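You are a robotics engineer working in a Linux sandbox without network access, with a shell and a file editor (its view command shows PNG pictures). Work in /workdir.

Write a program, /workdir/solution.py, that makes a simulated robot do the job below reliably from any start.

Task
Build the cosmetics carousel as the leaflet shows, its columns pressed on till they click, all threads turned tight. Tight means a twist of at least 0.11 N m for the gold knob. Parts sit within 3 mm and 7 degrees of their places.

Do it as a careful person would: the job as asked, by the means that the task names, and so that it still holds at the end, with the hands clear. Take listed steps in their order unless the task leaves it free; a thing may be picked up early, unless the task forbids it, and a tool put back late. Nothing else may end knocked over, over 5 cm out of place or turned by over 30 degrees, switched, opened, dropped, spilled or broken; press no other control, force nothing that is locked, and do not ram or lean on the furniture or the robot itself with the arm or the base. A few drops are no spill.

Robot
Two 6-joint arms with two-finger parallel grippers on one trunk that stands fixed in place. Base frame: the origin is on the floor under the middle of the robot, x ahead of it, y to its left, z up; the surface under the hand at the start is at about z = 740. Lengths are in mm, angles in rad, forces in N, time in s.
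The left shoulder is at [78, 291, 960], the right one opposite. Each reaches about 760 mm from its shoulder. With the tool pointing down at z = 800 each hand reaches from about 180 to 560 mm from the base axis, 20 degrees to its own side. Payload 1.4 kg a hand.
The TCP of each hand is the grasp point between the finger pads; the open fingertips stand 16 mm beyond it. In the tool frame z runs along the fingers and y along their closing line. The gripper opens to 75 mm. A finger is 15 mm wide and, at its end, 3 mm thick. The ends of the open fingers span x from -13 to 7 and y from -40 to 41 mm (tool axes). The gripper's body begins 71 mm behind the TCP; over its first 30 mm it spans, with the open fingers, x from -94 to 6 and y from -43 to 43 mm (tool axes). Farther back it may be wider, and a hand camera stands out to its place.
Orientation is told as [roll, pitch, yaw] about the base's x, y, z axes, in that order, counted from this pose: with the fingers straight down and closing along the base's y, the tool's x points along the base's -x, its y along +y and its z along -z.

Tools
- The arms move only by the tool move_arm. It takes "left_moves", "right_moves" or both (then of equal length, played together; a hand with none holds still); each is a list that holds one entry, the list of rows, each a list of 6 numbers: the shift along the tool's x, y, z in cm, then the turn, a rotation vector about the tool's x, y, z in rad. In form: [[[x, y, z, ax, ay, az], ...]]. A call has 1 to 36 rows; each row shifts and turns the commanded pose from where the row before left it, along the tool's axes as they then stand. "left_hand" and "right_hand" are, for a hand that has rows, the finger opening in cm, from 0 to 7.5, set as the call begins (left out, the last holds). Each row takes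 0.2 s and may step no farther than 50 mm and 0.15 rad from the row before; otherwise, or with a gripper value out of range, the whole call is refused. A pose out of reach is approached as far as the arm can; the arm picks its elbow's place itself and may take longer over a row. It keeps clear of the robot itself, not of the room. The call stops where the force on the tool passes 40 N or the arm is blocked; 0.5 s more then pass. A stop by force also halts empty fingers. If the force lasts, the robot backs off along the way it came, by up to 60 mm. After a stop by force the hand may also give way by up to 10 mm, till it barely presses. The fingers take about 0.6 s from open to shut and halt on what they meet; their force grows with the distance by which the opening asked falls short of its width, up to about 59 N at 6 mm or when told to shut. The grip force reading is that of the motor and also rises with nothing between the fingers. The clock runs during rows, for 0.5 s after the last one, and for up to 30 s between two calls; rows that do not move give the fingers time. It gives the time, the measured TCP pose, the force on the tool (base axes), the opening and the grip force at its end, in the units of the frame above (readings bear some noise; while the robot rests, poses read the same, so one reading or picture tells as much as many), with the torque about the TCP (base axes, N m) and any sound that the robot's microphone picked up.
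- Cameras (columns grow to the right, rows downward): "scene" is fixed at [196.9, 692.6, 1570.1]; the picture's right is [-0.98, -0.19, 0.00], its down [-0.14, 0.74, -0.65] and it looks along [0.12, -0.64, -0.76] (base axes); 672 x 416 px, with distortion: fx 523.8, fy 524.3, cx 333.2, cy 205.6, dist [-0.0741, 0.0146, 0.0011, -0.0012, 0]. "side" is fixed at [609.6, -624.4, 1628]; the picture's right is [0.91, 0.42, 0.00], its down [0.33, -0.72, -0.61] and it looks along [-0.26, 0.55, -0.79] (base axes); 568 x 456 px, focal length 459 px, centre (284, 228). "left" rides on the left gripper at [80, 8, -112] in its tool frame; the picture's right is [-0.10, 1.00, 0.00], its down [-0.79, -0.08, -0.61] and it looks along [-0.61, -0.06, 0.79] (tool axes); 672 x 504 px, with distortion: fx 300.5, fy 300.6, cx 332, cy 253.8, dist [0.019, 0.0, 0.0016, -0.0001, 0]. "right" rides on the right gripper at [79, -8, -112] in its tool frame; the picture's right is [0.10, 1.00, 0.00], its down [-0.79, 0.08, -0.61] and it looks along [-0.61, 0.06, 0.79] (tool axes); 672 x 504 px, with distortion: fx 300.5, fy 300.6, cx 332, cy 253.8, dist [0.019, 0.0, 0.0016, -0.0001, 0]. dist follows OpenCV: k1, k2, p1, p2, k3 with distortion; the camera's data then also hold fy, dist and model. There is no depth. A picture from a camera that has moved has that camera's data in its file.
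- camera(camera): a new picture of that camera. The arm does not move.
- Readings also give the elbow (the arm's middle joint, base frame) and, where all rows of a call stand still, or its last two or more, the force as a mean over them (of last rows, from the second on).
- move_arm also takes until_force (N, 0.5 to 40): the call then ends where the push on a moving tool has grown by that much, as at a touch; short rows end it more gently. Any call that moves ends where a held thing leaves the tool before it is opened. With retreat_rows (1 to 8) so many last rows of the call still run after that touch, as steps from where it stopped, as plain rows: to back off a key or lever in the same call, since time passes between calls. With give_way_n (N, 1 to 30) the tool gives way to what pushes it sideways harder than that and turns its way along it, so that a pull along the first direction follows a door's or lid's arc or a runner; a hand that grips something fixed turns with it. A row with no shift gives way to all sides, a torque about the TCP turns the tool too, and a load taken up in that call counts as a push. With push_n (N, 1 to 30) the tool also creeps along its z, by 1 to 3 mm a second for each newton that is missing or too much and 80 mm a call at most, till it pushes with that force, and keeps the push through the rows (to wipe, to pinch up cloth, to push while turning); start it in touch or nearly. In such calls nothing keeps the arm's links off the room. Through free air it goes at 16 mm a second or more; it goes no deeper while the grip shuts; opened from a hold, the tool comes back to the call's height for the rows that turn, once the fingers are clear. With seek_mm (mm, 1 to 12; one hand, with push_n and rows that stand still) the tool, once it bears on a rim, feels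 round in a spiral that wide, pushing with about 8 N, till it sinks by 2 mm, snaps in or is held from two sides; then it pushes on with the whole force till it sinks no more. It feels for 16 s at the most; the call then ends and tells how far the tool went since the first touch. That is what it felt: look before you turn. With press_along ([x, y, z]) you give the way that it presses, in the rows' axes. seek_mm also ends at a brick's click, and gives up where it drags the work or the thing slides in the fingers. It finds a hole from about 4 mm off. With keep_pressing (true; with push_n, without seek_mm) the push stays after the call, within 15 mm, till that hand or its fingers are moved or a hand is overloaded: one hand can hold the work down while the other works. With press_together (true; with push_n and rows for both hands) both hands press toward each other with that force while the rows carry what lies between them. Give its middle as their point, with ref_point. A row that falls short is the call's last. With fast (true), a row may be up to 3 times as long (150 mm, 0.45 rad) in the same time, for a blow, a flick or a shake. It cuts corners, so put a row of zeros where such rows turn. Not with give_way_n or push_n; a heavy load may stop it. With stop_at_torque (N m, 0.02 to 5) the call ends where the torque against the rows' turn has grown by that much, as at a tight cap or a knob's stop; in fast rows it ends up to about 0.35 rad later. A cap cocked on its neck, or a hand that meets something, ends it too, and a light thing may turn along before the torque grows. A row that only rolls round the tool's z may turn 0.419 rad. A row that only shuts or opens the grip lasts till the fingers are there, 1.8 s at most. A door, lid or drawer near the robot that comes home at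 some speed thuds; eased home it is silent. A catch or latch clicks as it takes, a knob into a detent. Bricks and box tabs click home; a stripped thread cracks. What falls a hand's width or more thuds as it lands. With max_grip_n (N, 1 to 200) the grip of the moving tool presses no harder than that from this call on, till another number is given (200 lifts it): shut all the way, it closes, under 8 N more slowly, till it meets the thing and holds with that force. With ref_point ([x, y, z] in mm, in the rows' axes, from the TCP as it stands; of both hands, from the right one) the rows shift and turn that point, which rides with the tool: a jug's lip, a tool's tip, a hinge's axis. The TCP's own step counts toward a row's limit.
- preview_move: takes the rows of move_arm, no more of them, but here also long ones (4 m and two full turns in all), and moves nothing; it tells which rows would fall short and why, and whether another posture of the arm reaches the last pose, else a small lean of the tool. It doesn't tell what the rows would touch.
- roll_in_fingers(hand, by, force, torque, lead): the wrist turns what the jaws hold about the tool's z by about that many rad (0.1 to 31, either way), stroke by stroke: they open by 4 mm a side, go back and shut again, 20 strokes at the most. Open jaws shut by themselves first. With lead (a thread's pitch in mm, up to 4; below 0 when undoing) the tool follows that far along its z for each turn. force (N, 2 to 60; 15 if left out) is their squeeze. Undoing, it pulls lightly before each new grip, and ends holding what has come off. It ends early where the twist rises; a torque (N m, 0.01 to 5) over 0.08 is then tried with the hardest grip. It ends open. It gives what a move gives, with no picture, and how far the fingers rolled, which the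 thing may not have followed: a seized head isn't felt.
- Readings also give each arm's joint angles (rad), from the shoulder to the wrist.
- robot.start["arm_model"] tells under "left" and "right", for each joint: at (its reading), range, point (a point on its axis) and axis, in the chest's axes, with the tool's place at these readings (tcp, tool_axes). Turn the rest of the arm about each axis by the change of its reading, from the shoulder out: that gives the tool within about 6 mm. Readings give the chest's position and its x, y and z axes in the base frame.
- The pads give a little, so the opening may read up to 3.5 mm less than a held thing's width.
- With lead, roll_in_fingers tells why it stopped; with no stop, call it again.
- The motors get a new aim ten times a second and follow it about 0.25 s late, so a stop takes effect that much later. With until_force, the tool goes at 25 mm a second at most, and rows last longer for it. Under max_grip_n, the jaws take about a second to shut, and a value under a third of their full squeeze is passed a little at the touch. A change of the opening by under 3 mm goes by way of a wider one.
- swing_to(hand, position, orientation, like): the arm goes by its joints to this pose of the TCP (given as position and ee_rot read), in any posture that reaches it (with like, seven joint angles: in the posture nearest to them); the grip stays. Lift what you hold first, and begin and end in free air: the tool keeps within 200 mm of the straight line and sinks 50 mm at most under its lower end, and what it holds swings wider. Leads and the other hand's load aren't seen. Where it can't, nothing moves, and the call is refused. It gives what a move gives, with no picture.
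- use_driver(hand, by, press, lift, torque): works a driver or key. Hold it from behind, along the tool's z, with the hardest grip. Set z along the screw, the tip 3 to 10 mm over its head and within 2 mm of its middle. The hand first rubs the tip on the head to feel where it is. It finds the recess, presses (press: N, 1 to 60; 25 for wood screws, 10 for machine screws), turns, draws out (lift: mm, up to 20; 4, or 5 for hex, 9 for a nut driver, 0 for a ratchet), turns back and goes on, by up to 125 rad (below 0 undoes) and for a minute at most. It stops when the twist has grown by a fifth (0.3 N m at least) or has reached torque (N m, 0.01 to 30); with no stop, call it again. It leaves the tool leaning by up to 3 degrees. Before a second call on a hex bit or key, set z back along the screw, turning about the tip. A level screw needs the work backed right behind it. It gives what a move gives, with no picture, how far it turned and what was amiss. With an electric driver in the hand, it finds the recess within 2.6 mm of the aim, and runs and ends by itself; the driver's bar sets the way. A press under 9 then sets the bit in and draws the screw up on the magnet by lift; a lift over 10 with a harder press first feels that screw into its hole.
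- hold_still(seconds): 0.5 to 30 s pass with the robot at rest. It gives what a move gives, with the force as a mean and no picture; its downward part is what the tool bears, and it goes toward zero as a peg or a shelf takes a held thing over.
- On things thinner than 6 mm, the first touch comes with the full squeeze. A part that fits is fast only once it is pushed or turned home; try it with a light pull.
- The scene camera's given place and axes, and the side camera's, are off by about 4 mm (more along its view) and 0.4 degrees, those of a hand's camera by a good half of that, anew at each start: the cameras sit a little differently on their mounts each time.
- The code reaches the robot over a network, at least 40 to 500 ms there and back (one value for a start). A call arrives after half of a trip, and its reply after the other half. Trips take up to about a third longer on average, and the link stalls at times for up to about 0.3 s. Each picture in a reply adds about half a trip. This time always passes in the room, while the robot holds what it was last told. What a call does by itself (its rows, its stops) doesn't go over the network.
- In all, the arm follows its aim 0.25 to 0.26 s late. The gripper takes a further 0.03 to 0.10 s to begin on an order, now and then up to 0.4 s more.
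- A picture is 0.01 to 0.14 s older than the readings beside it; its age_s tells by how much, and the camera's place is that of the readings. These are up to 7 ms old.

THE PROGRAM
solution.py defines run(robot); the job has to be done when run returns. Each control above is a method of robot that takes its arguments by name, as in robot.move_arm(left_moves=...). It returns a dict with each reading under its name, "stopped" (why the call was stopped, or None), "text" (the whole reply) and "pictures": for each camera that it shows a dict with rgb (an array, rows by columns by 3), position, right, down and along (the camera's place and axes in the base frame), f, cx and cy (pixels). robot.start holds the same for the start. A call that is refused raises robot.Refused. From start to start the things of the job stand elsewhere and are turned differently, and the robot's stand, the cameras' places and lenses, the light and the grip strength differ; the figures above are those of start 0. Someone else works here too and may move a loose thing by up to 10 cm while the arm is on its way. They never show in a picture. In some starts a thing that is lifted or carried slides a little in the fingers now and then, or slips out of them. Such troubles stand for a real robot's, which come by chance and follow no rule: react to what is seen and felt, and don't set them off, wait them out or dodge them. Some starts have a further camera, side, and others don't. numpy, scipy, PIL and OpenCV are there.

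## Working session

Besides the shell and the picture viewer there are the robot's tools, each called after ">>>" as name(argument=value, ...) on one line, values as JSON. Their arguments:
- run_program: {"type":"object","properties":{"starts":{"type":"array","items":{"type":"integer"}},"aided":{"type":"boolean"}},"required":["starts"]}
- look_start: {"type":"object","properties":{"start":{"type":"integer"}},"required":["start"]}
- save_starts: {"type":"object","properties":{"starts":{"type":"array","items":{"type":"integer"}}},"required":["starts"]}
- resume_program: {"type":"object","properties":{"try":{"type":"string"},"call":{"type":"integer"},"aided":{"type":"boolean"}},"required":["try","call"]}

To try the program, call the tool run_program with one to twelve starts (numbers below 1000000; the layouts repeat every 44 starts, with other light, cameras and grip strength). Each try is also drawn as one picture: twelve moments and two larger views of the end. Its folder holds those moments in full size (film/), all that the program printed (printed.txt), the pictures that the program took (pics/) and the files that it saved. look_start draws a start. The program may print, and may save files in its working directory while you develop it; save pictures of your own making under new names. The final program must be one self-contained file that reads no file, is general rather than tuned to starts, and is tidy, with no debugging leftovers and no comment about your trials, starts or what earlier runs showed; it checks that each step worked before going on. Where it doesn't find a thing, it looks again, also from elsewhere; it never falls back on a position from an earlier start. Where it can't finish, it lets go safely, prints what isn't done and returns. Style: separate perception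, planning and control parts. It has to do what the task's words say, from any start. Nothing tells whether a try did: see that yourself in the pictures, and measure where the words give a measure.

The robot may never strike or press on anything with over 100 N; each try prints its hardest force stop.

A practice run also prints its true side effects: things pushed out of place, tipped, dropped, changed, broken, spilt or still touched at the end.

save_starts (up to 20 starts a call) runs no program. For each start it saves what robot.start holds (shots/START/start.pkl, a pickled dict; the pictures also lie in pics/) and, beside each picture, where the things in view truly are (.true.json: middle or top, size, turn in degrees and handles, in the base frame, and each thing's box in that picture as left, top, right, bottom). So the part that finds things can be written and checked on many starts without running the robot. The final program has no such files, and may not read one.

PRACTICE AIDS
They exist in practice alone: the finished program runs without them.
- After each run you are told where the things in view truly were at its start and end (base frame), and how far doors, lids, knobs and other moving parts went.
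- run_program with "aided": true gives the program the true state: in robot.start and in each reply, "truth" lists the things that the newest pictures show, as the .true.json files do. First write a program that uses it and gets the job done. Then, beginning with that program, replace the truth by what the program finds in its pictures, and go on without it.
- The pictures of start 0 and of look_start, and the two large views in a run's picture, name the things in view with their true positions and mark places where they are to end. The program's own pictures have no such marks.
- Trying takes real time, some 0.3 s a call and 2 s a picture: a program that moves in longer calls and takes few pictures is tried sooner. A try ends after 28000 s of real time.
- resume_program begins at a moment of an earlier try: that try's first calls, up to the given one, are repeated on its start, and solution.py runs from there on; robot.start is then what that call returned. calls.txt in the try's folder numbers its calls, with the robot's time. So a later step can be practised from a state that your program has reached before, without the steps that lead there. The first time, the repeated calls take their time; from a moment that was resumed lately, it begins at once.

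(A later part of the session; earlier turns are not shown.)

```bash
cd /workdir; sed -n 291,560p dev/src/f_control.py; cat dev/src/g_job.py
```

```text
            raise Trouble(f"the fingers did not close on the {thing.kind.name}")
        return lying

    def take(self, thing, transfer):
        """Picks a thing up and measures how it sits in the fingers."""
        side, pinched = transfer.side, inverse(transfer.grip)
        self.park(OTHER[side])
        lying = self.clasp(thing, transfer)
        slip = lever(origin(pinched), PAD) @ twist_between(pinched, lying) * [1, 0, 1, 0, 1, 0]
        thing.holder, thing.base, self.arms[side].load = side, None, thing.kind.hold[2]
        self.scene.put(thing, twisted(pinched, lever(PAD, origin(pinched)) @ slip), [0.8, 0.5, 0.7, 0.012, 0.03, 0.012])
        self.slide(side, 35 * UP, 0.25)
        self.look(side)
        self.check_held(thing)

    def check_held(self, thing):
        """Raises Trouble if the readings or the pictures say that the thing has left its place in the fingers."""
        if self.arms[thing.holder].gap < EMPTY_GAP or thing.lost:
            raise Trouble(f"the {thing.kind.name} has slipped")

    def unhand(self, thing):
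        """Takes in that a thing is no longer held."""
        pose = thing.base.pose @ thing.seat if thing.base else self.scene.pose(thing)
        self.arms[thing.holder].load, thing.holder = 0.0, None
        self.scene.put(thing, pose, [1, 1, 1.5, 0.03, 0.03, 0.04])

    def let_go(self, side, width=0):
        """Opens the fingers, backs away and looks at what was left."""
        arm, thing, tool = self.arms[side], self.scene.held(side), self.scene.tool(side)
        if thing:
            self.unhand(thing)
        arm.grip(opening(max(arm.gap + 1, width)))
        self.slide(side, -BACK_OFF * tool[:3, 2])
        self.look(side)

    def recover(self):
        """After a step went wrong: takes in what has fallen, and draws the hands clear."""
        for side, arm in self.arms.items():
            thing = self.scene.held(side)
            if thing and arm.gap < EMPTY_GAP:
                self.unhand(thing)
                thing.misses, thing = 2, None
            arm.load = thing.kind.hold[2] if thing else 0.0
            if self.planner.clearance(side, arm.q, arm.gap, thing).min() < 5:
                with suppress(Trouble):
                    arm.relax()
                    self.slide(side, 30 * UP, 0.2) if thing else self.let_go(side)

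    def set_down(self, thing, places):
        """Sets a held thing down on the mat, at the handiest of the places."""
        side = thing.holder
        pose = self.planner.placing(thing, places, 20)[0]
        if pose is None:
            raise Trouble(f"the {thing.kind.name} can't be set down there")
        q = self.scene.linkages[side].solve(rise(-1) @ pose @ inverse(thing.pose))
        line = self.planner.straight(side, q, 25 * UP)[::-1]
        self.go(side, line[0], then=[(line, 0.15)])
        self.arms[side].press(q, -2.5 * UP)
        self.arms[side].relax()
        self.let_go(side)
        self.scene.level(thing)

    def home(self, thing, base, seat):
        """Where a held thing belongs, turned as it is held as far as its symmetry allows."""
        period = thing.kind.period if base.kind.period else 0
        return turned_like(base.pose @ seat, self.scene.pose(thing), period)

    def entry(self, side, joint, seat):
        """How a part stands on its base as it begins to go in. The shoulder lowers it on a slant, so a
        divider on the near side has its inner end raised, to pass the hub."""
        place = joint.base.pose @ seat
        near = place[:3, 0] @ unit(origin(self.scene.linkages[side].base - place)) > 0.2
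        return seat @ rise(joint.depth) @ (rise(1.5) @ turn(Y, 0.05) if near and joint.kind in DIVIDERS else np.eye(4))

    def hover(self, thing, entry):
        """Brings a held thing to just over its entry, so that lowering the shoulder alone takes it there."""
        side = thing.holder
        linkage = self.scene.linkages[side]
        q = linkage.solve(entry @ inverse(thing.pose))
        if joint_room(q) < 0:
            raise Trouble(f"the place of the {thing.kind.name} is out of reach")
        q[1] += HOVER / linkage.jacobian(q, origin(entry))[2, 1]
        line = self.planner.straight(side, q, 22 * UP)[::-1]
        self.go(side, line[0], then=[(line, 0.15)])

    def line_up(self, thing, joint, seat, offset):
        """Looks and corrects till the hovering thing is in line with its seat; gives the shoulder's
        turn that then brings it to the entry."""
        side = thing.holder
        arm, tolerance = self.arms[side], joint.play / np.array([1, 1, 1, 500, 600, 200])
        for attempt in range(7):
            self.look(side)
            self.check_held(thing)
            if joint.base.lost:
                raise Trouble(f"the {joint.base.kind.name} is not where it was")
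            entry = self.home(thing, joint.base, self.entry(side, joint, seat @ shift([*offset, 0])))
            change = self.planner.last_turns(side, thing.pose, entry, joint.girth)
            if np.abs(change[3:]).max() > 0.035 or change[1] < 0.003:
                self.slide(side, 12 * UP)
                self.hover(thing, entry)
            elif thing.seen:
                arm.nudge(change * [0, 0, 0, 1, 1, 1], tolerance)
                left = self.planner.last_turns(side, thing.pose, entry, joint.girth)
                if np.all(np.abs(left) + 0.15 * np.abs(change) < (1.5 + 0.3 * attempt) * tolerance):
                    return left[1]
        raise Trouble(f"the {thing.kind.name} can't be lined up")

    def short_of(self, thing, joint, seat):
        """How far a held thing is above its seat."""
        return (inverse(joint.base.pose @ seat) @ self.scene.pose(thing))[2, 3]

    def insert(self, thing, joint, seat, offset):
        """Lowers a hovering thing into its seat; tells whether it went in."""
        side = thing.holder
        lower = self.line_up(thing, joint, seat, offset)
        arm, linkage = self.arms[side], self.scene.linkages[side]
        sink = -linkage.jacobian(arm.q, origin(self.scene.pose(thing)))[2, 1]
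        entered = arm.q + [0, lower + 3.5 / sink, 0, 0, 0, 0]
        seated = linkage.solve(self.home(thing, joint.base, seat @ rise(-1)) @ inverse(thing.pose))
        if joint_room(seated) < 0:
            raise Trouble(f"the place of the {thing.kind.name} is out of reach")
        arm.follow([([entered], 0.06), ([entered], 1), ([seated], 0.08)])
        self.scene.loosen([thing], [0.3, 0.1, 0.3, 0.003, 0.02, 0.003])
        self.touched(joint.base)
        if thing.kind is KNOB:
            arm.press(seated, -LIGHT_FORCE * UP)
            arm.relax()
            self.look(side)
        return self.short_of(thing, joint, seat) < max(2, joint.depth - 5.5)

    def fit(self, thing, joint):
        """Puts a held thing into one of the joint's seats and keeps hold of it; gives that seat."""
        side, scene = thing.holder, self.scene
        pose, index = self.planner.placing(thing, joint.base.pose @ joint.seats, joint.depth + HOVER)
        if pose is None:
            raise Trouble(f"the {thing.kind.name} can't be put in with this grip")
        seat = joint.seats[index]
        if thing.shape.size > 50:
            tool = pose @ rise(joint.depth + 30) @ inverse(thing.pose)
            below = joint.base if joint.base.shape.size > 50 else joint.base.base
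            q = self.planner.viewpoint(self.views[side], placed(below.pose, below.shape.corners),
                                       shift(-origin(tool))[None] @ tool,
                                       scene.linkages[side].solve(pose @ rise(joint.depth) @ inverse(thing.pose)))
            if q is not None:
                self.go(side, q)
                self.look(side)
                self.check_held(thing)
        period = thing.kind.period if joint.base.kind.period else 0
        self.hover(thing, turned_like(joint.base.pose @ self.entry(side, joint, seat), pose, period))
        for offset in joint.play * np.array(SEARCH_PATTERN):
            if self.insert(thing, joint, seat, offset):
                return inverse(joint.base.pose) @ self.home(thing, joint.base, seat)
            self.slide(side, (joint.depth + 15 - self.short_of(thing, joint, seat)) * UP, 0.15)
            self.hover(thing, self.home(thing, joint.base, self.entry(side, joint, seat)))
        raise Trouble(f"the {thing.kind.name} does not go in")

    def touched(self, thing):
        """Allows that a thing, and each one that it sits on, gave way a little."""
        while thing:
            spin = 0.05 if thing.kind is LARGE_TRAY else 0.005
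            self.scene.loosen(self.scene.stack(thing), [0.4, 0.4, 0.1, 0.002, 0.002, spin])
            thing = thing.base

    def press_till_clicked(self, side, q, clicks):
        """Presses down the middle of the carousel, ever harder, till so many new columns have clicked,
        and any that was heard to come loose. Tells whether the new ones did."""
        for force in CLICK_FORCES:
            self.arms[side].press(q, -force * UP)
            heard = " ".join(self.sounds)
            if heard.count("snap") >= clicks + heard.count("pop"):
                break
        self.sounds.clear()
        return heard.count("snap") >= clicks

    def push_home(self, thing, joint, seat):
        """Presses an inserted thing down, lets go of it and checks that it sits."""
        side, clicked = thing.holder, True
        arm = self.arms[side]
        q = self.planner.straight(side, arm.q, -np.clip(self.short_of(thing, joint, seat), 0, 5) * UP)[-1]
        with suppress(Trouble):
            if thing.kind in (*ASIDE, KNOB):
                arm.press(q, -LIGHT_FORCE * UP)
            else:
                clicked = self.press_till_clicked(side, q, thing.kind in COLUMNS)
            arm.relax()
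        thing.base, thing.seat = joint.base, seat
        self.let_go(side)
        self.check_seat(side, thing)
        if not clicked:
            thing.base = None
            raise Trouble(f"the {thing.kind.name} did not click")

    def check_seat(self, side, thing):
        """Raises Trouble unless the newest picture, or one from elsewhere, shows the thing in its seat."""
        eyes = []
        while not (thing.seen and thing.seated):
            if len(eyes) == 2:
                thing.base, thing.misses = None, 0 if thing.seen else 2
                raise Trouble(f"the {thing.kind.name} does not sit in its place")
            with suppress(Trouble):
                self.look_closer(side, thing, eyes)

    def turn_carousel(self, carousel, angle, transfer):
        """Turns the built parts on their foot by the topmost one, which comes first."""
        side, scene = transfer.side, self.scene
        self.park(OTHER[side])
        self.clasp(carousel[0], transfer)
        centre = origin(carousel[0].pose)
        arc = scene.linkages[side].solve(spun(scene.tool(side), centre, np.linspace(0, angle, 9)))
        arc = arc[np.cumprod(joint_room(arc) > 0) > 0]
        self.arms[side].follow([(arc, 0.4)])
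        scene.spin(carousel, angle * (len(arc) - 1) / 8)
        self.let_go(side)

    def stroking(self, side, knob, turns):
        """The postures in which a hand holds the knob with each of the tool's turns."""
        head = placed(knob.base.pose @ knob.seat, [KNOB.hold[0] * UP])[0]
        postures = self.scene.linkages[side].solve(shift(head) @ turns @ shift(-PAD))
        if np.sum(joint_room(postures) > 0.03) < 2:
            raise Trouble("the gold knob is out of reach")
        return postures[joint_room(postures) > 0.03]

    def turn_knob(self, side, knob, turns, start, grip, push, pace):
        """Takes the open hand back round the knob to one of the turns, grips, and strokes on through the
        rest of them. Gives the twist at the end of that stroke."""
        arm, postures = self.arms[side], self.stroking(side, knob, turns[start:])
        arm.resync()
        arm.follow([(postures[norm(postures - arm.q).argmin()::-1], 0.95)])
        arm.grip(0, grip)
        if arm.gap < KNOB.hold[1] - 4.5:
            raise Trouble("the fingers did not close on the gold knob")
        twist = arm.stroke(postures, push, pace)
        arm.grip(opening(KNOB.hold[1]))
        self.touched(knob)
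        self.scene.loosen([knob], [0.3, 0.3, 1, 0.005, 0.005, 0])
        self.look(side)
        knob.seat = rise(np.clip((inverse(knob.base.pose) @ knob.pose)[2, 3], KNOB_SEAT, KNOB_SEAT + THREAD_LENGTH))
        if knob.lost:
            raise Trouble("the gold knob is not on its stud")
        return twist

    def screw_on(self, knob, divider, hold, turns):
        """Holds the carousel by a divider, screws the knob down with the other hand and turns it tight."""
        side, middle = OTHER[hold.side], len(turns) // 2
        self.park(side)
        self.clasp(divider, hold)
        self.scene.put(knob, knob.base.pose @ knob.seat, [0.7, 0.7, 1, 0.01, 0.01, 0])
        grip = inverse(knob.pose) @ shift(placed(knob.pose, [KNOB.hold[0] * UP])[0]) @ turns[middle] @ shift(-PAD)
        self.clasp(knob, Transfer(side, grip, KNOB.hold[1]), SCREWING_GRIP)
        to_go = (knob.seat[2, 3] - KNOB_SEAT) / THREAD_LENGTH
        if to_go > 0.7:  # turned back first, it drops square into the thread
            self.arms[side].stroke(self.stroking(side, knob, turns[middle::-1]), 2, 0.7)
        self.arms[side].grip(opening(KNOB.hold[1]))
        angle = THREAD_TURN * to_go + 4
        for grip in TIGHTENING_GRIPS:
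            for _ in np.arange(0, angle, STROKE_STEP * (len(turns) - 1)):
                self.turn_knob(side, knob, turns, 0, SCREWING_GRIP, 3, 0.85)
            self.arms[side].follow([(self.stroking(side, knob, turns[:middle:-1]), 0.95)])
            twist = self.turn_knob(side, knob, turns[:middle + 4], middle - 3, grip, 1, 0.25)
            if twist > TIGHT and knob.seat[2, 3] < KNOB_SEAT + 2.5:
                break
            angle = 2 * np.pi
        else:
            raise Trouble("the gold knob does not get tight")
        self.let_go(side)
        self.let_go(hold.side)
        self.check_seat(hold.side, divider)


# ======================================================================================
# The job
# ======================================================================================

TRIES = 7  # for each step


@dataclass
class Joint:
    """One step of the leaflet: parts of one kind go onto a base."""
    kind: Kind
    seats: np.ndarray  # where they belong, in the base's axes
    depth: float  # how far they slide in
    play: float  # how far off they may be and still go in
    girth: float  # how far from their axis that play is measured; 0 if they are round there
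    base: Thing = None


def groove_seats(radius):
    return turn(Z, np.arange(4) * QUARTER) @ shift([radius, 0, 3])


LEAFLET = [
    Joint(RING, rise([16]), 20, 2.0, 0),
    Joint(LARGE_TRAY, rise([24]), 12, 1.5, 0),
    Joint(TALL_DIVIDER, groove_seats(49.6), 11.7, 0.7, 30),
    Joint(LONG_COLUMN, rise([19]), 14, 1.5, 20),
    Joint(MEDIUM_TRAY, rise([65]), 14, 1.5, 20),
    Joint(LOW_DIVIDER, groove_seats(39.6), 11.7, 0.7, 25),
    Joint(SHORT_COLUMN, rise([19]), 14, 1.5, 20),
    Joint(SMALL_TRAY, rise([35]), 14, 1.5, 20),
    Joint(SHORT_COLUMN, rise([19]), 14, 1.5, 20),
    Joint(PLATE, rise([35]), 14, 1.5, 20),
    Joint(KNOB, rise([KNOB_SEAT + THREAD_LENGTH]), 3.5, 1.0, 0),
]
CLEARED_BEFORE = {LARGE_TRAY: (*COLUMNS, MEDIUM_TRAY, SMALL_TRAY, PLATE, KNOB), MEDIUM_TRAY: (LOW_DIVIDER,)}


def room_filled(joints):
    """The room that the parts of these steps fill, however the carousel is turned."""
    base, room = np.eye(4), Shape()
    for joint in joints:
        corners = placed(base @ joint.seats[0], joint.kind.shape.corners)
        room.tube(0, norm(corners[:, :2]).max(), corners[:, 2].min(), corners[:, 2].max())
        base = base if joint.kind in ASIDE else base @ joint.seats[0]
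    return room.done()


class Job:
    def __init__(self, robot):
        self.hands = Hands(robot)
        self.scene, self.planner = self.hands.scene, self.hands.planner
        self.foot = self.scene.add(FOOT)
        for kind in (LARGE_TRAY, MEDIUM_TRAY, PLATE):
            self.scene.add(kind)
        for rack_kind, kind in ((TALL_RACK, TALL_DIVIDER), (LOW_RACK, LOW_DIVIDER)):
            rack = self.scene.add(rack_kind)
            for y in (-51, -17, 17, 51):
                self.scene.add(kind, rack, shift([0, y, 3.6]))
        for kind in (SMALL_TRAY, RING, LONG_COLUMN, SHORT_COLUMN, SHORT_COLUMN, KNOB):
            self.scene.add(kind)

    def next_joint(self):
        """The first step of the leaflet that is not done, with the seats that are still free."""
        base = self.foot
        for joint in LEAFLET:
            riders = [thing for thing in self.scene.things if thing.base is base and thing.kind is joint.kind]
            free = [seat for seat in joint.seats if all(norm(origin(seat - rider.seat)) > 10 for rider in riders)]
            if free:
                return replace(joint, base=base, seats=np.array(free))
            base = base if joint.kind in ASIDE else riders[0]
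        return None

    def loose(self, kind):
        """The parts of a kind that are not built in: first a held one, then by their distance from the foot."""
        parts = [thing for thing in self.scene.things if thing.kind is kind and thing not in self.scene.stack(self.foot)]
        return sorted(parts, key=lambda part: np.inf if part.pose is None else
                      0 if part.holder else norm(origin(part.pose - self.foot.pose)))

    def relocate(self, thing):
        """Finds a lost thing again, and first what it sat on if that is lost too."""
        if thing.base and thing.base.misses and thing not in self.scene.stack(self.foot):
            thing.base.misses += 2
            self.hands.find(thing.base)
        if thing.lost and not thing.holder:
            if thing not in self.scene.stack(self.foot):
                thing.base = None
            self.hands.find(thing)

    def move_aside(self, thing):
        """Sets a part down where it is out of the way; tells whether there was such a place."""
        transfer = self.planner.aside(thing, (room_filled(LEAFLET), self.foot.pose))
        if transfer:
            self.hands.take(thing, transfer)
            self.hands.set_down(thing, [transfer.stopover])
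        return bool(transfer)

    def clear_site(self, kinds):
        """Moves aside the parts of these kinds that the growing carousel would cover or hem in."""
        for count, joint in enumerate(LEAFLET):
            for thing in self.loose(joint.kind) if joint.kind in kinds else ():
                with suppress(Trouble):
                    self.relocate(thing)
                tower = room_filled(LEAFLET[:count + (joint.kind in DIVIDERS)]), self.foot.pose
                if not thing.lost and self.planner.in_the_way(thing, tower):
                    self.move_aside(thing)

    def make_room(self, thing):
        """Moves aside the nearest loose part that crowds a thing; tells whether it did."""
        built = self.scene.stack(self.foot)
        apart = {other: other.shape.distance(placed(inverse(other.pose) @ thing.pose, thing.shape.corners)).min()
                 for other in self.scene.things
                 if not other.lost and not other.base and other.kind.hold and other not in (thing, *built)}
        return any(self.move_aside(other) for other in sorted(apart, key=apart.get) if apart[other] < HEEDED)

    def fetch(self, joint):
        """Picks up a part for the joint. Gives it, or None if it had to be set down for a new grip."""
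        lift = joint.depth + 15
        for thing in self.loose(joint.kind):
            self.relocate(thing)
            carousel = [part for part in self.scene.stack(self.foot) if part.kind not in (FOOT, RING)]
            carousel.sort(key=lambda part: part is not joint.base)
            for _ in range(4 if carousel else 0):
                turning = self.planner.turning(thing, joint.base.pose @ joint.seats, lift, carousel)
                if not turning:
                    break
                self.hands.turn_carousel(carousel, *turning)
            if thing.holder:
                return thing
            transfer = self.planner.transfer(thing, joint.base.pose @ joint.seats, lift)
            if transfer:
                self.hands.take(thing, transfer)
                if transfer.stopover is None:
                    return thing
                return self.hands.set_down(thing, [transfer.stopover])
        for thing in self.loose(joint.kind):
            if self.make_room(thing):
                return None
            thing.misses += 2
        raise Trouble(f"no hand can bring the {joint.kind.name} to its place")

    def mount(self, joint):
        """Puts one more part of the joint's kind in its place."""
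        self.relocate(joint.base)
        if not self.loose(joint.kind)[0].holder:
            self.clear_site(CLEARED_BEFORE.get(joint.kind, ()))
        thing = self.fetch(joint)
        if thing:
            self.hands.push_home(thing, joint, self.hands.fit(thing, joint))

    def free_hands(self, keep=None):
        """Sets down whatever the hands hold, unless it is of the kind to keep."""
        for thing in filter(None, map(self.scene.held, SIDES)):
            if thing.kind is not keep:
                self.hands.set_down(thing, self.planner.stopovers(thing))

    def tighten(self):
        built = self.scene.stack(self.foot)
        knob = next(part for part in built if part.kind is KNOB)
        if knob.lost:
            knob.base = None
            raise Trouble("the gold knob has come off")
        plan = self.planner.screwing(knob, [part for part in built if part.kind is TALL_DIVIDER])
        if plan is None:
            raise Trouble("the hands can't both hold the carousel and turn the gold knob")
        self.hands.screw_on(knob, *plan)

    def build(self):
        """Works through the leaflet, trying each step anew when it goes wrong."""
        tries = Counter()
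        while True:
            joint = self.next_joint()
            step = joint and (joint.base, joint.kind, len(joint.seats))
            tries[step] += 1
            if tries[step] > TRIES:
                raise Trouble(f"the {joint.kind.name} is not in its place" if joint else "the gold knob is not tight")
            try:
                if not joint:
                    return self.tighten()
                self.free_hands(keep=joint.kind if tries[step] % 3 or joint.kind in DIVIDERS else None)
                self.mount(joint)
            except Trouble as trouble:
                print(f"Trying again: {trouble}.")
                self.hands.recover()

    def stand_back(self):
        with suppress(Trouble):
            self.free_hands()
        for side in SIDES:
            with suppress(Trouble):
                self.hands.park(side)


def run(robot):
    job = Job(robot)
    try:
        job.hands.survey()
        job.build()
        print("The carousel is built.")
    except Trouble as trouble:
        print(f"Not done: {trouble}.")
    job.stand_back()
```

```bash
cd /workdir; ls runs | tail -30; cat dev/tr.py dev/pp.py dev/sh.py dev/e8.py; ls runs/015_start44
```

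```text
011_start3
011_start37
011_start38
011_start39
011_start5
012_start0
012_start10
012_start3
013_start0
013_start14
013_start33
013_start43
014_start0
014_start1
014_start14
014_start3
014_start4
014_start6
015_start44
015_start45
015_start46
015_start47
015_start48
015_start49
015_start50
015_start51
015_start52
015_start53
015_start54
015_start65
import sys,re
run=sys.argv[1];a=int(sys.argv[2]) if len(sys.argv)>2 else 0;b=int(sys.argv[3]) if len(sys.argv)>3 else 99999;keep=sys.argv[4] if len(sys.argv)>4 else '.'
o='';last=''
for l in open(f'/workdir/runs/{run}/trace.txt'):
    try:n,t,r=l.strip().split(None,2);int(n)
    except Exception:continue
    if not a<=int(n)<=b:continue
    r=re.sub(r'"\w+ joints allow[^\]]*\],? ?','',r)
    if r.startswith(('REPLY {} None','CHECKPOINT')) and 'lost' not in r:continue
    if r.startswith('short'):r='s'+r.split()[1]
    if r.startswith('turns'):r='t('+' '.join('%.0f'%float(x) for x in re.findall(r'-?[\d.]+',r))+')'
    if r.startswith('press'):r='p'+r.split()[1]
    r=re.sub(r'-?\d+\.\d\d+',lambda m:'%.1f'%float(m[0]) if abs(float(m[0]))<30 else '%.0f'%float(m[0]),r);r=re.sub(r'\s+',' ',r).replace("'",'').replace('look ','').replace('grip ','g').replace('[ ','[')
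    if r==last or not(r[:3].isupper() and r[:3].isalpha() or re.match(keep,r)):continue
    last=r;o+=(f'\n{n} {t} ' if r.startswith(('TRANS','TROUBLE','SCREW')) else ' ')+r.replace('TRANSFER ','')
print(o)
import pickle,sys,numpy as np
for a in sys.argv[1:]:
    if '_' in a:L=pickle.load(open(f'/workdir/runs/{a}/log.pkl','rb'));print(a);continue
    lo,hi=map(int,a.split('-'))
    for e in L:
        if lo<=e['n']<=hi and (e['call']=='move_arm' or e['out'].get('heard')):
            o=e['out'];s=e.get('side') or ('left' if 'left_hand' in e['kw'] or e['kw'].get('hand')=='left' else 'right');f=lambda v,k=1:' '.join('%.0f'%(x*k) for x in v)
            if e['call']=='camera':print(e['n'],'cam',o['heard']);continue
            print(e['n'],'%.0f'%o['clock'],s[0],len(e.get('aims',[])),'gap%.0f'%o[s+'_finger_gap'],'F',f(o[s+'_ft_force']),'T',f(o[s+'_wrist_torque'],100),'oF',f(o[{'left':'right','right':'left'}[s]+'_ft_force']),o.get('heard') or '','STOP'*bool(o['stopped']))
# sh.py RUN n[,crop cx,cy,half] ... : logged looks with the belief drawn over them
exec(open('/workdir/dev/off.py').read())
def restore(L,e):
    job=Job.__new__(Job);oi=Hands.__init__
    def init(s,r):s.arms={k:Arm(r,k,[]) for k in SIDES};s.scene=Scene(s.arms,r.start['pictures']);s.planner=Planner(s.scene);s.views={}
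    Hands.__init__=init;job.__init__(types.SimpleNamespace(start=L[0]['out']));Hands.__init__=oi
    sc=job.scene;st=e['state']
    for t,(p,h,b,seat,seen,m) in zip(sc.things,st['things']):t.pose,t.holder,t.base,t.seat,t.seen,t.misses=p,h,None if b is None else sc.things[b],seat,seen,m
    for k,(m,er) in st['err'].items():sc.linkages[k]=Linkage(k,m,er);vars(sc.arms[k]).update(st['arms'][k]);sc.postures[k]=sc.arms[k].q
    sc.covariance=e['cov'].astype(float);b,T=st['mat'];sc.mat=(Shape().box(*b[1][:2],0,MAT_TOP).done(),T)
    return job
if __name__=='__main__' and sys.argv[0].endswith('sh.py'):
  ims=[];raw=False;cols=3;W=448
  for a in sys.argv[1:]:
    if '_' in a:run=a;L=load(run);continue
    if a=='raw':raw=not raw;continue
    if a=='big':cols=2;W=672;continue
    v=list(map(int,a.split(',')));e=[e for e in L if 'state' in e and e['n']>=v[0]][0];sc=restore(L,e).scene
    view=sc.view(e['side'],pic(run,e,e['side']));k=max(1,round(W/2/v[3])) if len(v)>1 else 1
    im=draw(view,[] if raw else sc.bodies(),k,False)
    if len(v)>1:x,y,h=v[1:];im=im[max(0,int(k*(y-h*.56))):int(k*(y+h*.56)),max(0,k*(x-h)):k*(x+h)]
    else:im=im[:376]
    im=cv2.resize(im,(W,int(W*.56)),interpolation=cv2.INTER_AREA);cv2.putText(im,f"{run[9:]}:{e['n']}",(3,12),0,.45,(255,0,255));ims.append(im)
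  sheet(ims,min(cols,len(ims)))

_tk = Hands.turn_knob
def _tk2(s, side, knob, turns, start, grip, push, pace):
    out = _tk(s, side, knob, turns, start, grip, push, pace)
    if grip > SCREWING_GRIP and out > TIGHT and int(SPY.start['left_position'][0] * 10) % 2:
        for g in (10, 30, 45, 200):
            _say('STRIP', g); _tk(s, side, knob, turns, start, g, push, pace)
    return out
Hands.turn_knob = _tk2
calls.txt
ck114.pkl
ck145.pkl
ck166.pkl
ck185.pkl
ck208.pkl
ck237.pkl
ck259.pkl
ck283.pkl
ck30.pkl
ck313.pkl
ck345.pkl
ck369.pkl
ck393.pkl
ck436.pkl
ck465.pkl
ck48.pkl
ck70.pkl
ck93.pkl
film
film.png
log.pkl
pics
printed.txt
solution.py
trace.txt
```

```bash
cd /workdir; for r in 44 45 46; do echo == $r; grep -n -E "TOR|KNOB|TROUBLE|REPLY|CHECKPOINT gk" runs/015_start$r/trace.txt | tail -60 | cut -d: -f2- | paste -sd'|' | cut -c1-3500; done
```

```text
== 44
488 934s KNOB True [ 0.32 -0.15  6.85]|493 951s TOR -16 1|495 952s KNOB True [ 0.44 -0.21  6.39]|500 969s TOR 25 1|502 970s KNOB True [ 0.62 -0.28  5.92]|507 988s TOR 92 8|509 989s KNOB True [ 0.78 -0.32  5.43]|514 1006s TOR 38 2|516 1007s KNOB True [ 0.95 -0.37  5.01]|521 1024s TOR 61 3|523 1025s KNOB True [ 1.13 -0.45  4.45]|528 1042s TOR -75 2|530 1043s KNOB True [ 1.35 -0.55  4.  ]|535 1060s TOR -86 4|537 1061s KNOB True [ 1.53 -0.61  3.49]|542 1078s TOR -16 0|544 1079s KNOB True [ 1.54 -0.57  2.99]|549 1096s TOR -20 0|551 1097s KNOB True [ 1.59 -0.6   2.58]|556 1114s TOR 87 1|558 1115s KNOB True [ 1.68 -0.56  2.12]|563 1132s TOR -168 4|565 1133s KNOB True [ 1.66 -0.61  1.68]|570 1150s TOR 29 0|572 1151s KNOB True [ 1.59 -0.53  1.21]|577 1168s TOR 9 3|579 1169s KNOB True [ 1.64 -0.56  0.8 ]|584 1187s TOR 9 -2|586 1188s KNOB True [ 1.62 -0.52  0.36]|591 1205s TOR 19 2|593 1206s KNOB True [ 1.47 -0.47 -0.16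]|598 1223s TOR -37 2|600 1224s KNOB True [ 1.5  -0.47 -0.54]|605 1241s TOR -94 4|606 1242s   REPLY {'heard': 'pop, pop'} None|607 1242s KNOB True [ 1.25 -0.37 -0.61]|611 1257s   REPLY {} stopped in row 25 (right hand): the held thing left the tool; the commanded pose is now the measured one|612 1258s TROUBLE the right arm stopped: stopped in row 25 (right hand): the held thing left the tool; the commanded pose is now the measured one|631 1285s   REPLY {'heard': 'pop'} None|642 1310s   REPLY {'heard': 'snap, snap'} None|643 1311s TOR 19 8|644 1312s   REPLY {'heard': 'pop'} None|645 1312s KNOB True [ 0.29 -0.04 -0.59]|648 1321s   REPLY {'heard': 'snap'} None|649 1327s   REPLY {} stopped in row 25 (right hand): the held thing left the tool; the commanded pose is now the measured one|650 1327s TROUBLE the right arm stopped: stopped in row 25 (right hand): the held thing left the tool; the commanded pose is now the measured one|679 1382s   REPLY {} stopped in row 26 (right hand): the held thing left the tool; the commanded pose is now the measured one|680 1382s TROUBLE the right arm stopped: stopped in row 26 (right hand): the held thing left the tool; the commanded pose is now the measured one|708 1435s   REPLY {} stopped in row 26 (right hand): the held thing left the tool; the commanded pose is now the measured one|709 1436s TROUBLE the right arm stopped: stopped in row 26 (right hand): the held thing left the tool; the commanded pose is now the measured one|743 1496s   REPLY {'heard': 'pop'} stopped in row 28 (right hand): the held thing left the tool; the commanded pose is now the measured one|744 1496s TROUBLE the right arm stopped: stopped in row 28 (right hand): the held thing left the tool; the commanded pose is now the measured one|774 1547s   REPLY {'heard': 'snap'}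 stopped in row 25 (right hand): the held thing left the tool; the commanded pose is now the measured one|775 1548s TROUBLE the right arm stopped: stopped in row 25 (right hand): the held thing left the tool; the commanded pose is now the measured one|801 1599s TOR -6 6|802 1600s   REPLY {'heard': 'pop, pop'} None|803 1600s KNOB True [ 0.03 -0.11 -0.49]|807 1615s   REPLY {'heard': 'snap'} stopped in row 25 (right hand): the held thing left the tool; the commanded pose is now the measured one|808 1616s TROUBLE the right arm stopped: stopped in row 25 (right hand): the held thing left the tool; the commanded pose is now the measured one|812 1621s TROUBLE the gold knob is not tight
== 45
215 434s   REPLY {'heard': 'snap'} None|363 723s   REPLY {'heard': 'snap'} None|407 812s   REPLY {'heard': 'snap'} None|468 928s CHECKPOINT gk19|485 962s TOR -221 -13|486 963s   REPLY {'heard': 'pop'} None|490 974s   REPLY {'heard': 'snap'} None|491 975s TOR -81 0|493 976s KNOB True [ 0.51 -0.23  6.92]|498 993s TOR -230 7|500 994s KNOB True [ 0.44 -0.2   6.46]|505 1011s TOR -79 5|507 1012s KNOB True [ 0.44 -0.22  6.1 ]|512 1030s TOR -81 1|514 1031s KNOB True [ 0.54 -0.24  5.74]|519 1048s TOR 9 3|521 1049s KNOB True [ 0.56 -0.29  5.3 ]|526 1066s TOR -79 8|528 1067s KNOB True [ 0.47 -0.27  4.87]|533 1084s TOR -31 3|535 1085s KNOB True [ 0.69 -0.31  4.49]|540 1102s TOR -45 1|542 1103s KNOB True [ 0.87 -0.39  4.07]|547 1120s TOR -155 4|549 1122s KNOB True [ 0.96 -0.4   3.61]|554 1139s TOR 180 2|556 1140s KNOB True [ 0.94 -0.39  3.16]|561 1157s TOR 62 1|563 1158s KNOB True [ 0.91 -0.37  2.77]|568 1175s TOR -1 3|570 1176s KNOB True [ 0.96 -0.42  2.44]|575 1194s TOR -137 -1|577 1195s KNOB True [ 0.85 -0.4   2.04]|582 1212s TOR -65 2|584 1212s KNOB True [ 0.78 -0.37  1.64]|589 1229s TOR 5 3|591 1230s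 KNOB True [ 0.73 -0.33  1.25]|596 1248s TOR -61 -1|598 1249s KNOB True [ 0.67 -0.29  0.87]|603 1266s TOR -199 0|605 1267s KNOB True [ 0.76 -0.32  0.46]|610 1284s TOR -225 2|612 1286s KNOB True [ 0.8  -0.33  0.02]|617 1303s TOR -3 7|619 1304s KNOB True [ 0.89 -0.32 -0.32]|623 1320s   REPLY {'heard': 'pop'} stopped in row 29 (right hand): the held thing left the tool; the commanded pose is now the measured one|624 1320s TROUBLE the right arm stopped: stopped in row 29 (right hand): the held thing left the tool; the commanded pose is now the measured one|652 1381s   REPLY {'heard': 'snap'} stopped in row 25 (left hand): the held thing left the tool; the commanded pose is now the measured one|653 1382s TROUBLE the left arm stopped: stopped in row 25 (left hand): the held thing left the tool; the commanded pose is now the measured one|679 1434s   REPLY {} stopped in row 27 (left hand): the held thing left the tool; the commanded pose is now the measured one|680 1434s TROUBLE the left arm stopped: stopped in row 27 (left hand): the held thing left the tool; the commanded pose is now the measured one|708 1489s   REPLY {} stopped in row 25 (left hand): the held thing left the tool; the commanded pose is now the measured one|709 1490s TROUBLE the left arm stopped: stopped in row 25 (left hand): the held thing left the tool; the commanded pose is now the measured one|735 1541s   REPLY {'heard': 'pop'} stopped in row 25 (left hand): the held thing left the tool; the commanded pose is now the measured one|736 1542s TROUBLE the left arm stopped: stopped in row 25 (left hand): the held thing left the tool; the commanded pose is now the measured one|739 1547s   REPLY {'heard': 'snap, pop'} None|759 1586s   REPLY {'heard': 'snap'} None|768 1600s TROUBLE the fingers did not close on the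 gold knob|777 1620s TROUBLE the tall divider is not where it was|777 1620s TROUBLE the gold knob is not tight
== 46
497 1098s CHECKPOINT gk19|513 1139s TOR -101 -18|514 1140s   REPLY {'heard': 'pop, pop'} None|518 1153s   REPLY {'heard': 'snap, snap'} None|519 1154s TOR -9 5|521 1156s KNOB True [-0.1  -0.01  7.03]|526 1175s TOR -95 -1|528 1176s KNOB True [-0.03 -0.01  6.48]|533 1196s TOR -85 2|535 1197s KNOB True [-0.09 -0.03  6.12]|540 1216s TOR -57 1|542 1218s KNOB True [-0.09 -0.09  5.69]|547 1237s TOR -219 1|549 1239s KNOB True [-0.08 -0.08  5.21]|554 1258s TOR -172 -1|556 1260s KNOB True [-0.1  -0.11  4.7 ]|561 1279s TOR 21 4|563 1280s KNOB True [-0.09 -0.07  4.34]|568 1300s TOR 180 1|570 1301s KNOB True [-0.12 -0.11  3.83]|575 1321s TOR 126 1|577 1322s KNOB True [-0.13 -0.15  3.41]|582 1341s TOR -123 1|584 1343s KNOB True [-0.07 -0.16  2.94]|589 1362s TOR 55 2|591 1363s KNOB True [-0.08 -0.12  2.53]|596 1383s TOR 42 1|598 1384s KNOB True [-0.09 -0.15  2.07]|603 1404s TOR -96 2|605 1405s KNOB True [-0.13 -0.18  1.67]|610 1425s TOR -139 4|612 1426s KNOB True [-0.16 -0.13  1.18]|617 1446s TOR 49 4|619 1448s KNOB True [-0.1  -0.16  0.71]|624 1467s TOR -125 -1|626 1469s KNOB True [-0.16 -0.24  0.29]|631 1488s TOR -57 2|633 1490s KNOB True [-0.17 -0.26 -0.13]|637 1507s   REPLY {'heard': 'pop'} stopped in row 30 (right hand): the held thing left the tool; the commanded pose is now the measured one|638 1508s   REPLY {'heard': 'snap'} None|638 1508s TROUBLE the right arm stopped: stopped in row 30 (right hand): the held thing left the tool; the commanded pose is now the measured one|651 1532s TROUBLE the tall divider is not where it was|670 1576s TOR 156 11|671 1578s   REPLY {'heard': 'pop'} None|672 1578s KNOB True [-0.05 -0.05 -0.09]|676 1594s   REPLY {'heard': 'pop, snap'}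 stopped in row 24 (right hand): the held thing left the tool; the commanded pose is now the measured one|677 1595s TROUBLE the right arm stopped: stopped in row 24 (right hand): the held thing left the tool; the commanded pose is now the measured one|706 1658s   REPLY {'heard': 'snap'} None|706 1658s TROUBLE the fingers did not close on the gold knob|724 1698s TROUBLE the gold knob is not where it was|728 1705s TROUBLE the gold knob has come off|732 1719s   REPLY {'heard': 'pop'} None|745 1753s   REPLY {'heard': 'thud, thud'} None|782 1850s TROUBLE no hand can bring the gold knob to its place|786 1862s TROUBLE no hand can bring the gold knob to its place|794 1886s TROUBLE no hand can bring the gold knob to its place|802 1914s TROUBLE no hand can bring the gold knob to its place|810 1940s TROUBLE no hand can bring the gold knob to its place|816 1962s TROUBLE no hand can bring the gold knob to its place|816 1962s TROUBLE the gold knob is not in its place
```

```bash
cd /workdir; cat dev/ft.py dev/off.py dev/sv.py dev/mock.py dev/mockall.sh; for r in 50 52 65; do python dev/ft.py 015_start$r 0 45 25 | cut -c1-1500; done
```

```text
# ft.py RUN [k] [before] [after]: the trace round the k-th trouble
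import sys,subprocess,re
run=sys.argv[1];k,b,a=(list(map(int,sys.argv[2:]))+[0,14,8][len(sys.argv)-2:])
n=[int(l.split()[0]) for l in open(f'/workdir/runs/{run}/trace.txt') if 'TROUBLE' in l][k]
print('==',run,subprocess.run(['python','/workdir/dev/tr.py',run,str(n-b),str(n+a)],capture_output=True,text=True).stdout.rstrip())
import sys,os;sys.path.insert(0,'/workdir/dev')
src=''.join(open(f'/workdir/dev/src/{f}').read() for f in sorted(os.listdir('/workdir/dev/src')) if f.endswith('.py'))
open('/tmp/sol_%d.py'%os.getpid(),'w').write(src);exec(compile(src,'/tmp/sol_%d.py'%os.getpid(),'exec'))
import pickle,glob,time,types
from PIL import Image
np.set_printoptions(precision=2,suppress=True,linewidth=190)
def load(run):
    L=pickle.load(open(f'/workdir/runs/{run}/log.pkl','rb'))
    F=sorted([f for f in glob.glob(f'/workdir/runs/{run}/pics/*.png') if '/000_' not in f],key=lambda f:int(os.path.basename(f).split('_')[0]))
    C=[e for e in L if e['call']=='camera']
    for e,f in zip(C,F[-len(C):]):e['file']=f
    return L
def pic(run,e,side):
    return dict(e['out']['pictures'][side],rgb=np.array(Image.open(e.get('file',f"/workdir/runs/{run}/pics/000_{side}.png")).convert('RGB')))
def draw(view,bodies,sc=2,mask=True):
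    im=cv2.resize((255*(view.rgb/255)**.7*((.7+.3*view.open[...,None]) if mask else 1)).astype(np.uint8),None,fx=sc,fy=sc,interpolation=cv2.INTER_CUBIC)
    for i,(sh,T) in enumerate(bodies):
        if len(sh.edges):
            e=view.visible_edges(sh,T,bodies[:i]+bodies[i+1:])[0]
            for u in view.project(placed(T,e[:,:3])): cv2.circle(im,tuple(np.round(((u+.5)*sc-.5)*16).astype(int)),10,(255,255,0) if sh.colour not in('gold','bamboo') else (0,255,255),-1,cv2.LINE_AA,4)
    return im
def sheet(ims,cols,out='/workdir/dev/m.png'):
    ims=list(ims)+[np.zeros_like(ims[0])]*(-len(ims)%cols)
    Image.fromarray(np.vstack([np.hstack(ims[i:i+cols]) for i in range(0,len(ims),cols)])).save(out)
TN={'foot':'carousel foot','large tray':'large round tray','medium tray':'medium round tray','small tray':'small round tray','long column':'long bamboo column','short column':'short bamboo column'}
def err(t,truth,pose=None):
    pose=t.pose if pose is None else pose
    c=placed(pose,[t.shape.centre])[0];n=t.kind.name
    if 'rack' in n: C=[np.mean([x['centre'] for x in truth if x['name']==n[8:-1]],0)-[0,0,2]]
    else: C=[np.array(x['centre']) for x in truth if x['name']==TN.get(n,n)]
    return min([c-x for x in C],key=norm) if C else c*np.nan
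# sv.py RUN KIND x y : repeats the survey's search for one kind
exec(open('/workdir/dev/sh.py').read())
run=sys.argv[1];L=load(run);E=[e for e in L if 'state' in e];sc=restore(L,E[0]).scene;views=[]
for e in L:
    if e['call']=='camera' and e['n']<E[0]['n']:
        vars(sc.arms[e['side']]).update(q=e['q'],slack=e['slack'],gap=e['gap']);views.append(sc.view(e['side'],pic(run,e,e['side'])))
t=[t for t in sc.things if t.kind is eval(sys.argv[2])][-1];_b=blobs
def blobs(*a):
    for s in _b(*a):print('blob',s);yield s
t.pose=None;sc.measure([t for t in sc.things if not t.lost],views,2)
_F=Fit.__init__
def fi(s,*a):_F(s,*a);print('%.0f/%.0f'%(s.support*100,s.shown*100),end=' ')
Fit.__init__=fi
f=detect(t.kind,views,sc.bodies(but=[t]),sc.mat);print(f and (origin(f.pose),lean_of(f.pose)))
c=np.r_[[*map(float,sys.argv[3:5])],760] if len(sys.argv)>3 else origin(f.pose);ims=[]
for v in views:
    u=v.project(c).astype(int)
    if 0<u[0]<672 and 0<u[1]<362:ims.append(cv2.getRectSubPix(draw(v,[(t.shape,f.pose)] if f else [],3),(180,180),(3.*u[0],3.*u[1])))
sheet(ims,min(7,len(ims)))
exec(open('/workdir/dev/off.py').read())
import traceback
class Fake:
    class Refused(Exception):pass
    def __init__(s,st):
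        s.start=st;a={k:Arm(s,k,[]) for k in SIDES};s.q={k:a[k].q for k in a};s.T={k:a[k].nominal.tool(a[k].q) for k in a};s.gap={k:75 for k in a};s.t=0;s.n=0;s.width=0;s.np=0
    def out(s):
        o=dict(stopped=None,clock=s.t,heard="snap")
        for k,q in s.q.items():
            T=Linkage(k).tool(q);g=-SIDES[k];o[k+'_position']=origin(T);o[k+'_ee_rot']=Rotation.from_matrix((T@inverse(pointing(0,0)))[:3,:3]).as_euler('xyz')
            o[k+'_joint angles']=[g*q[0],q[1],0,q[2],q[3],g*q[4]+QUARTER,g*q[5]];o[k+'_finger_gap']=s.gap[k];o[k+'_ft_force']=[0,0,0];o[k+'_wrist_torque']=[0,0,0]
        return o
    def move_arm(s,**kw):
        s.n+=1
        for k in SIDES:
            if k+'_hand' in kw:s.gap[k]=kw[k+'_hand']*10 or s.width
            for r in kw.get(k+'_moves',[[]])[0]:
                assert norm(np.array(r[:3]))<=5 and norm(np.array(r[3:]))<=.15,r
                s.T[k]=s.T[k]@twisted(np.eye(4),np.array(r)*np.repeat([10,1],3));a=Linkage(k).solve(s.T[k]);s.t+=.2
                if joint_room(a)<0:print('   aim beyond limits',k,a);continue
                arm=JOB.hands.arms[k];a=a-arm.bearing(a,arm.load*UP);f=arm.friction(a,np.ones(6))
                if not s.frozen:s.q[k]=np.clip(s.q[k],a-f,a+f)
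        s.t+=.8;return s.out()
    frozen=False
def look(s,side):
    R.np+=1;s.views[side]=s.views.get(side) or s.scene.view(side,R.start['pictures'][side])
    for t in s.scene.things:t.seen=True;t.misses=0
    return s.views[side]
Hands.look=look
def survey(s):
    sc=s.scene;sc.mat=MAT
    for t,p in zip([t for t in sc.things if not t.base],POSES):
        if p is not None:sc.put(t,p,np.ones(6)*.01)
    for k in SIDES:s.arms[k].follow([([s.planner.parked(k)],.8)])
Hands.survey=survey
_t=Hands.clasp
def take(s,t,tr,*a):
    R.width=tr.width-1;OUT.append('@'*(t in s.scene.stack(JOB.foot))+''.join(w[0] for w in t.kind.name.split())+tr.side[0].upper()+'%.0f'%np.degrees(np.pi-lean_of(t.pose@tr.grip))+('>' if tr.stopover is not None else ''));return _t(s,t,tr,*a)
Hands.clasp=take
def sw(s,hand,**k):s.T[hand]=Linkage(hand).tool(s.q[hand]);s.t+=1;s.n+=1;return s.out()
Fake.swing_to=sw
_p=Arm.press
def press(s,*a):R.frozen=True;_p(s,*a)
Arm.press=press
_r=Arm.relax
def relax(s):_r(s);R.frozen=False
Arm.relax=relax
_k=Hands.turn_knob
def tk(s,side,k,*a):k.pose=k.base.pose@rise(KNOB_SEAT);_k(s,side,k,*a);return .2
Hands.turn_knob=tk
_j=Job.__init__
def ji(s,r):_j(s,r);globals()['JOB']=s
Job.__init__=ji
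exec(open('/workdir/dev/why.py').read())
MC={0:(379,-15),10:(422,-204),13:(462,-128),16:(424,-120),20:(457,-205),21:(424,-26),26:(519,22),3:(362,-77),37:(495,-24),38:(510,-30),39:(522,-101),5:(470,-22)}
for s in map(int,sys.argv[1:]):
    R=Fake(pickle.load(open(f'/workdir/shots/{s}/start.pkl','rb')));POSES=pickle.load(open(f'/workdir/dev/sur/011_start{s}.sur','rb'))['poses'];MAT=(Shape().box(180,360,0,748).done(),shift([*MC[s],0]));OUT=[];t0=time.time()
    try:run(R)
    except Trouble as e:OUT.append(str(e))
    except Exception:traceback.print_exc()
    print(s,round(time.time()-t0),'cpu',round(R.t),'s',R.n,R.np,' '.join(OUT))
python dev/mock.py 0 3 5 10 13 16 > /tmp/m1 2>&1 & python dev/mock.py 20 21 26 37 38 39 > /tmp/m2 2>&1; wait; cat /tmp/m1 /tmp/m2 | awk '!s[$0]++' | cut -c1-250 | head -50
== 015_start50  t(10 -1 0 0) s1.2 p8 g(26.9,) 27.0 r sc18!:0/0 OK [0.2 0.2 1.0 -0.2 0.2 0.2]
404 755s sc17 [628. 69. 748.] l 22 tilt 45 l st14!:0/0 t(2 -2 4 -1) g(0, 200) 20.9 l st14!:0/0 sc17*:99/65 l st14:76/93 sc17*:98/70 t(-0 3 7 8) l st14:78/93 sc17*:99/70 t(-3 3 5 2) l st14:75/93 sc17*:98/70 t(2 1 -6 2) l st14:78/93 sc17*:99/70 t(1 -1 -5 2) l st14:75/94 sc17*:99/70 t(2 1 -12 3) l st14:77/93 sc17*:97/70 t(1 1 -1 4) l st14:76/94 sc17*:99/70 t(1 3 -9 6)
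441 825s TROUBLE the short column cant be lined up l st14:76/94 sc17*:99/70 t(3 1 -8 5) l st14:77/92 sc17*:99/70 t(-2 -3 -7 1) l st14:78/94 sc17*:99/72 t(1 -3 0 1) l st14:76/94 sc17*:98/72 t(4 3 -2 1) t(4 -0 -3 1) s1.7 REPLY {heard: snap} None p8
== 015_start52  s13.7 r lt1:82/45 td8*:81/41 t(13 -3 -12 -6) t(12 -1 -10 -4) r lt1:82/45 td8*:79/47 t(12 -2 -11 -5) t(12 -2 -7 -3) r lt1:83/45 td8*:79/50 t(11 -2 -10 -4) t(11 -2 -11 -3) r lt1:83/45 td8*:83/48 t(11 -2 -11 -4) t(10 -1 -12 2) r lt1:79/46 td8*:81/49 t(10 -0 -12 0) t(11 0 -11 -1) r lt1:79/45 td8*:76/50 t(10 0 -12 -2) t(10 -1 -12 -4) r lt1:81/45 td8*:78/50 t(10 -0 -12 -5) t(10 -0 -12 1)
247 454s TROUBLE the tall divider cant be lined up r lt1:81/47 td8*:75/50 t(16 2 7 3) t(18 7 6 5) r lt1:82/45 td8*:59/47 t(17 8 3 2) t(17 -2 -1 2) r lt1:81/46 td8*:65/50 t(16 -2 0 1) t(17 5 0 1) r lt1:85/46 td8*:71/50 t(17 5 1 -0)
== 015_start65  r mt2*:84/85 lc16!:0/0 t(6 -3 8 -2) t(6 -2 2 -2) s1.7 p8 g(26.9,) 26.9 r lc16!:0/0 OK [-0.2 0.2 1.4 -0.1 -0.6 -0.1]
234 497s ld10 [291. -73. 752.] r 4 tilt 15 r mt2!:0/0 t(-1 4 -0 -2) g(0, 200) 3.0 r mt2!:0/0 ld10*:79/46 r mt2:87/70 ld10*:88/46 t(8 2 6 4) t(8 4 2 1) r mt2:86/71 ld10*:84/46 t(8 4 -1 1) t(8 1 -0 2) s1.2 p4 g(17.1,) 16.8 r mt2:86/73 OK [0.1 -0.2 0.4 -1.3 0.1 0.6]
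258 542s ld11 [291. -107. 752.] r 4 tilt 15 r mt2!:0/0 t(0 3 -4 -0) g(0, 200) 3.0 r mt2!:0/0 ld11*!:0/26 r mt2:80/83 ld11*!:0/26
269 566s TROUBLE the low divider has slipped r mt2:79/83 ld11*!:0/26
274 575s TROUBLE the low divider has slipped r mt2:82/80 ld11*!:0/26
279 583s TROUBLE the low divider has slipped r mt2:81/81 ld11*!:0/26
284 592s TROUBLE the low divider has slipped r mt2:82/82 ld11*!:0/26
289 601s TROUBLE the low divider has slipped r mt2:83/82 ld11*!:0/26
294 610s TROUBLE the low divider has slipped
```

```bash
cd /workdir; python dev/tr.py 015_start52 170 212 | cut -c1-900; python dev/pp.py 015_start52 205-222; python dev/sh.py 015_start65 243,336,200,150 268,336,200,150 raw 268,336,200,150 raw 015_start52 198,336,200,200 215,336,200,200 240,336,200,200
```

```text
 r lt1:82/40 t(-0 3 -6 -5) g(0, 200) 3.4 r lt1:82/43 td8*:85/45 r lt1:83/46 td8*:85/46 t(21 -2 7 5) t(23 -2 2 0) r lt1:82/46 td8*:86/46 t(22 -1 2 -2) t(22 -0 -0 -3) s17.9 r lt1:85/46 td8*:84/42 t(19 -6 0 1) t(19 2 -5 -2) r lt1:86/46 td8*:86/45 t(19 2 -3 -3) t(19 0 -0 -2) s13.7 r lt1:82/45 td8*:81/41 t(13 -3 -12 -6) t(12 -1 -10 -4) r lt1:82/45 td8*:79/47 t(12 -2 -11 -5)
015_start52
205 408 r 11 gap3 F -0 -0 -1 T -2 -5 -1 oF -0 -1 0  
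207 410 r 3 gap3 F 2 0 0 T 0 0 -3 oF 0 2 0  
208 411 r 3 gap3 F 0 0 1 T -1 0 2 oF 0 1 -0  
209 412 r 3 gap3 F -0 -0 -0 T 0 -2 -1 oF 0 1 0  
210 414 r 3 gap3 F 1 0 0 T -2 2 -2 oF 1 -0 0  
211 415 r 3 gap3 F -1 -0 0 T 3 1 2 oF 1 -1 -0  
213 416 r 3 gap3 F 2 0 0 T -7 0 -3 oF -0 -0 -1  
214 418 r 3 gap3 F 2 -0 -1 T -4 0 1 oF -0 0 -0  
215 419 r 3 gap3 F 0 0 -0 T -1 1 -1 oF -0 -0 -0  
216 420 r 3 gap3 F 1 -1 1 T -2 -2 0 oF 1 1 -0  
217 422 r 3 gap3 F 2 -0 1 T 0 1 2 oF -0 0 -1  
219 423 r 3 gap3 F -0 -0 1 T -5 -1 1 oF 1 -0 -0  
220 424 r 3 gap3 F -0 -1 0 T 1 1 -3 oF -0 0 0  
221 426 r 3 gap3 F 1 0 1 T -2 2 0 oF 0 1 0  
222 427 r 3 gap3 F 0 0 1 T -2 1 -2 oF -1 0 0  
```

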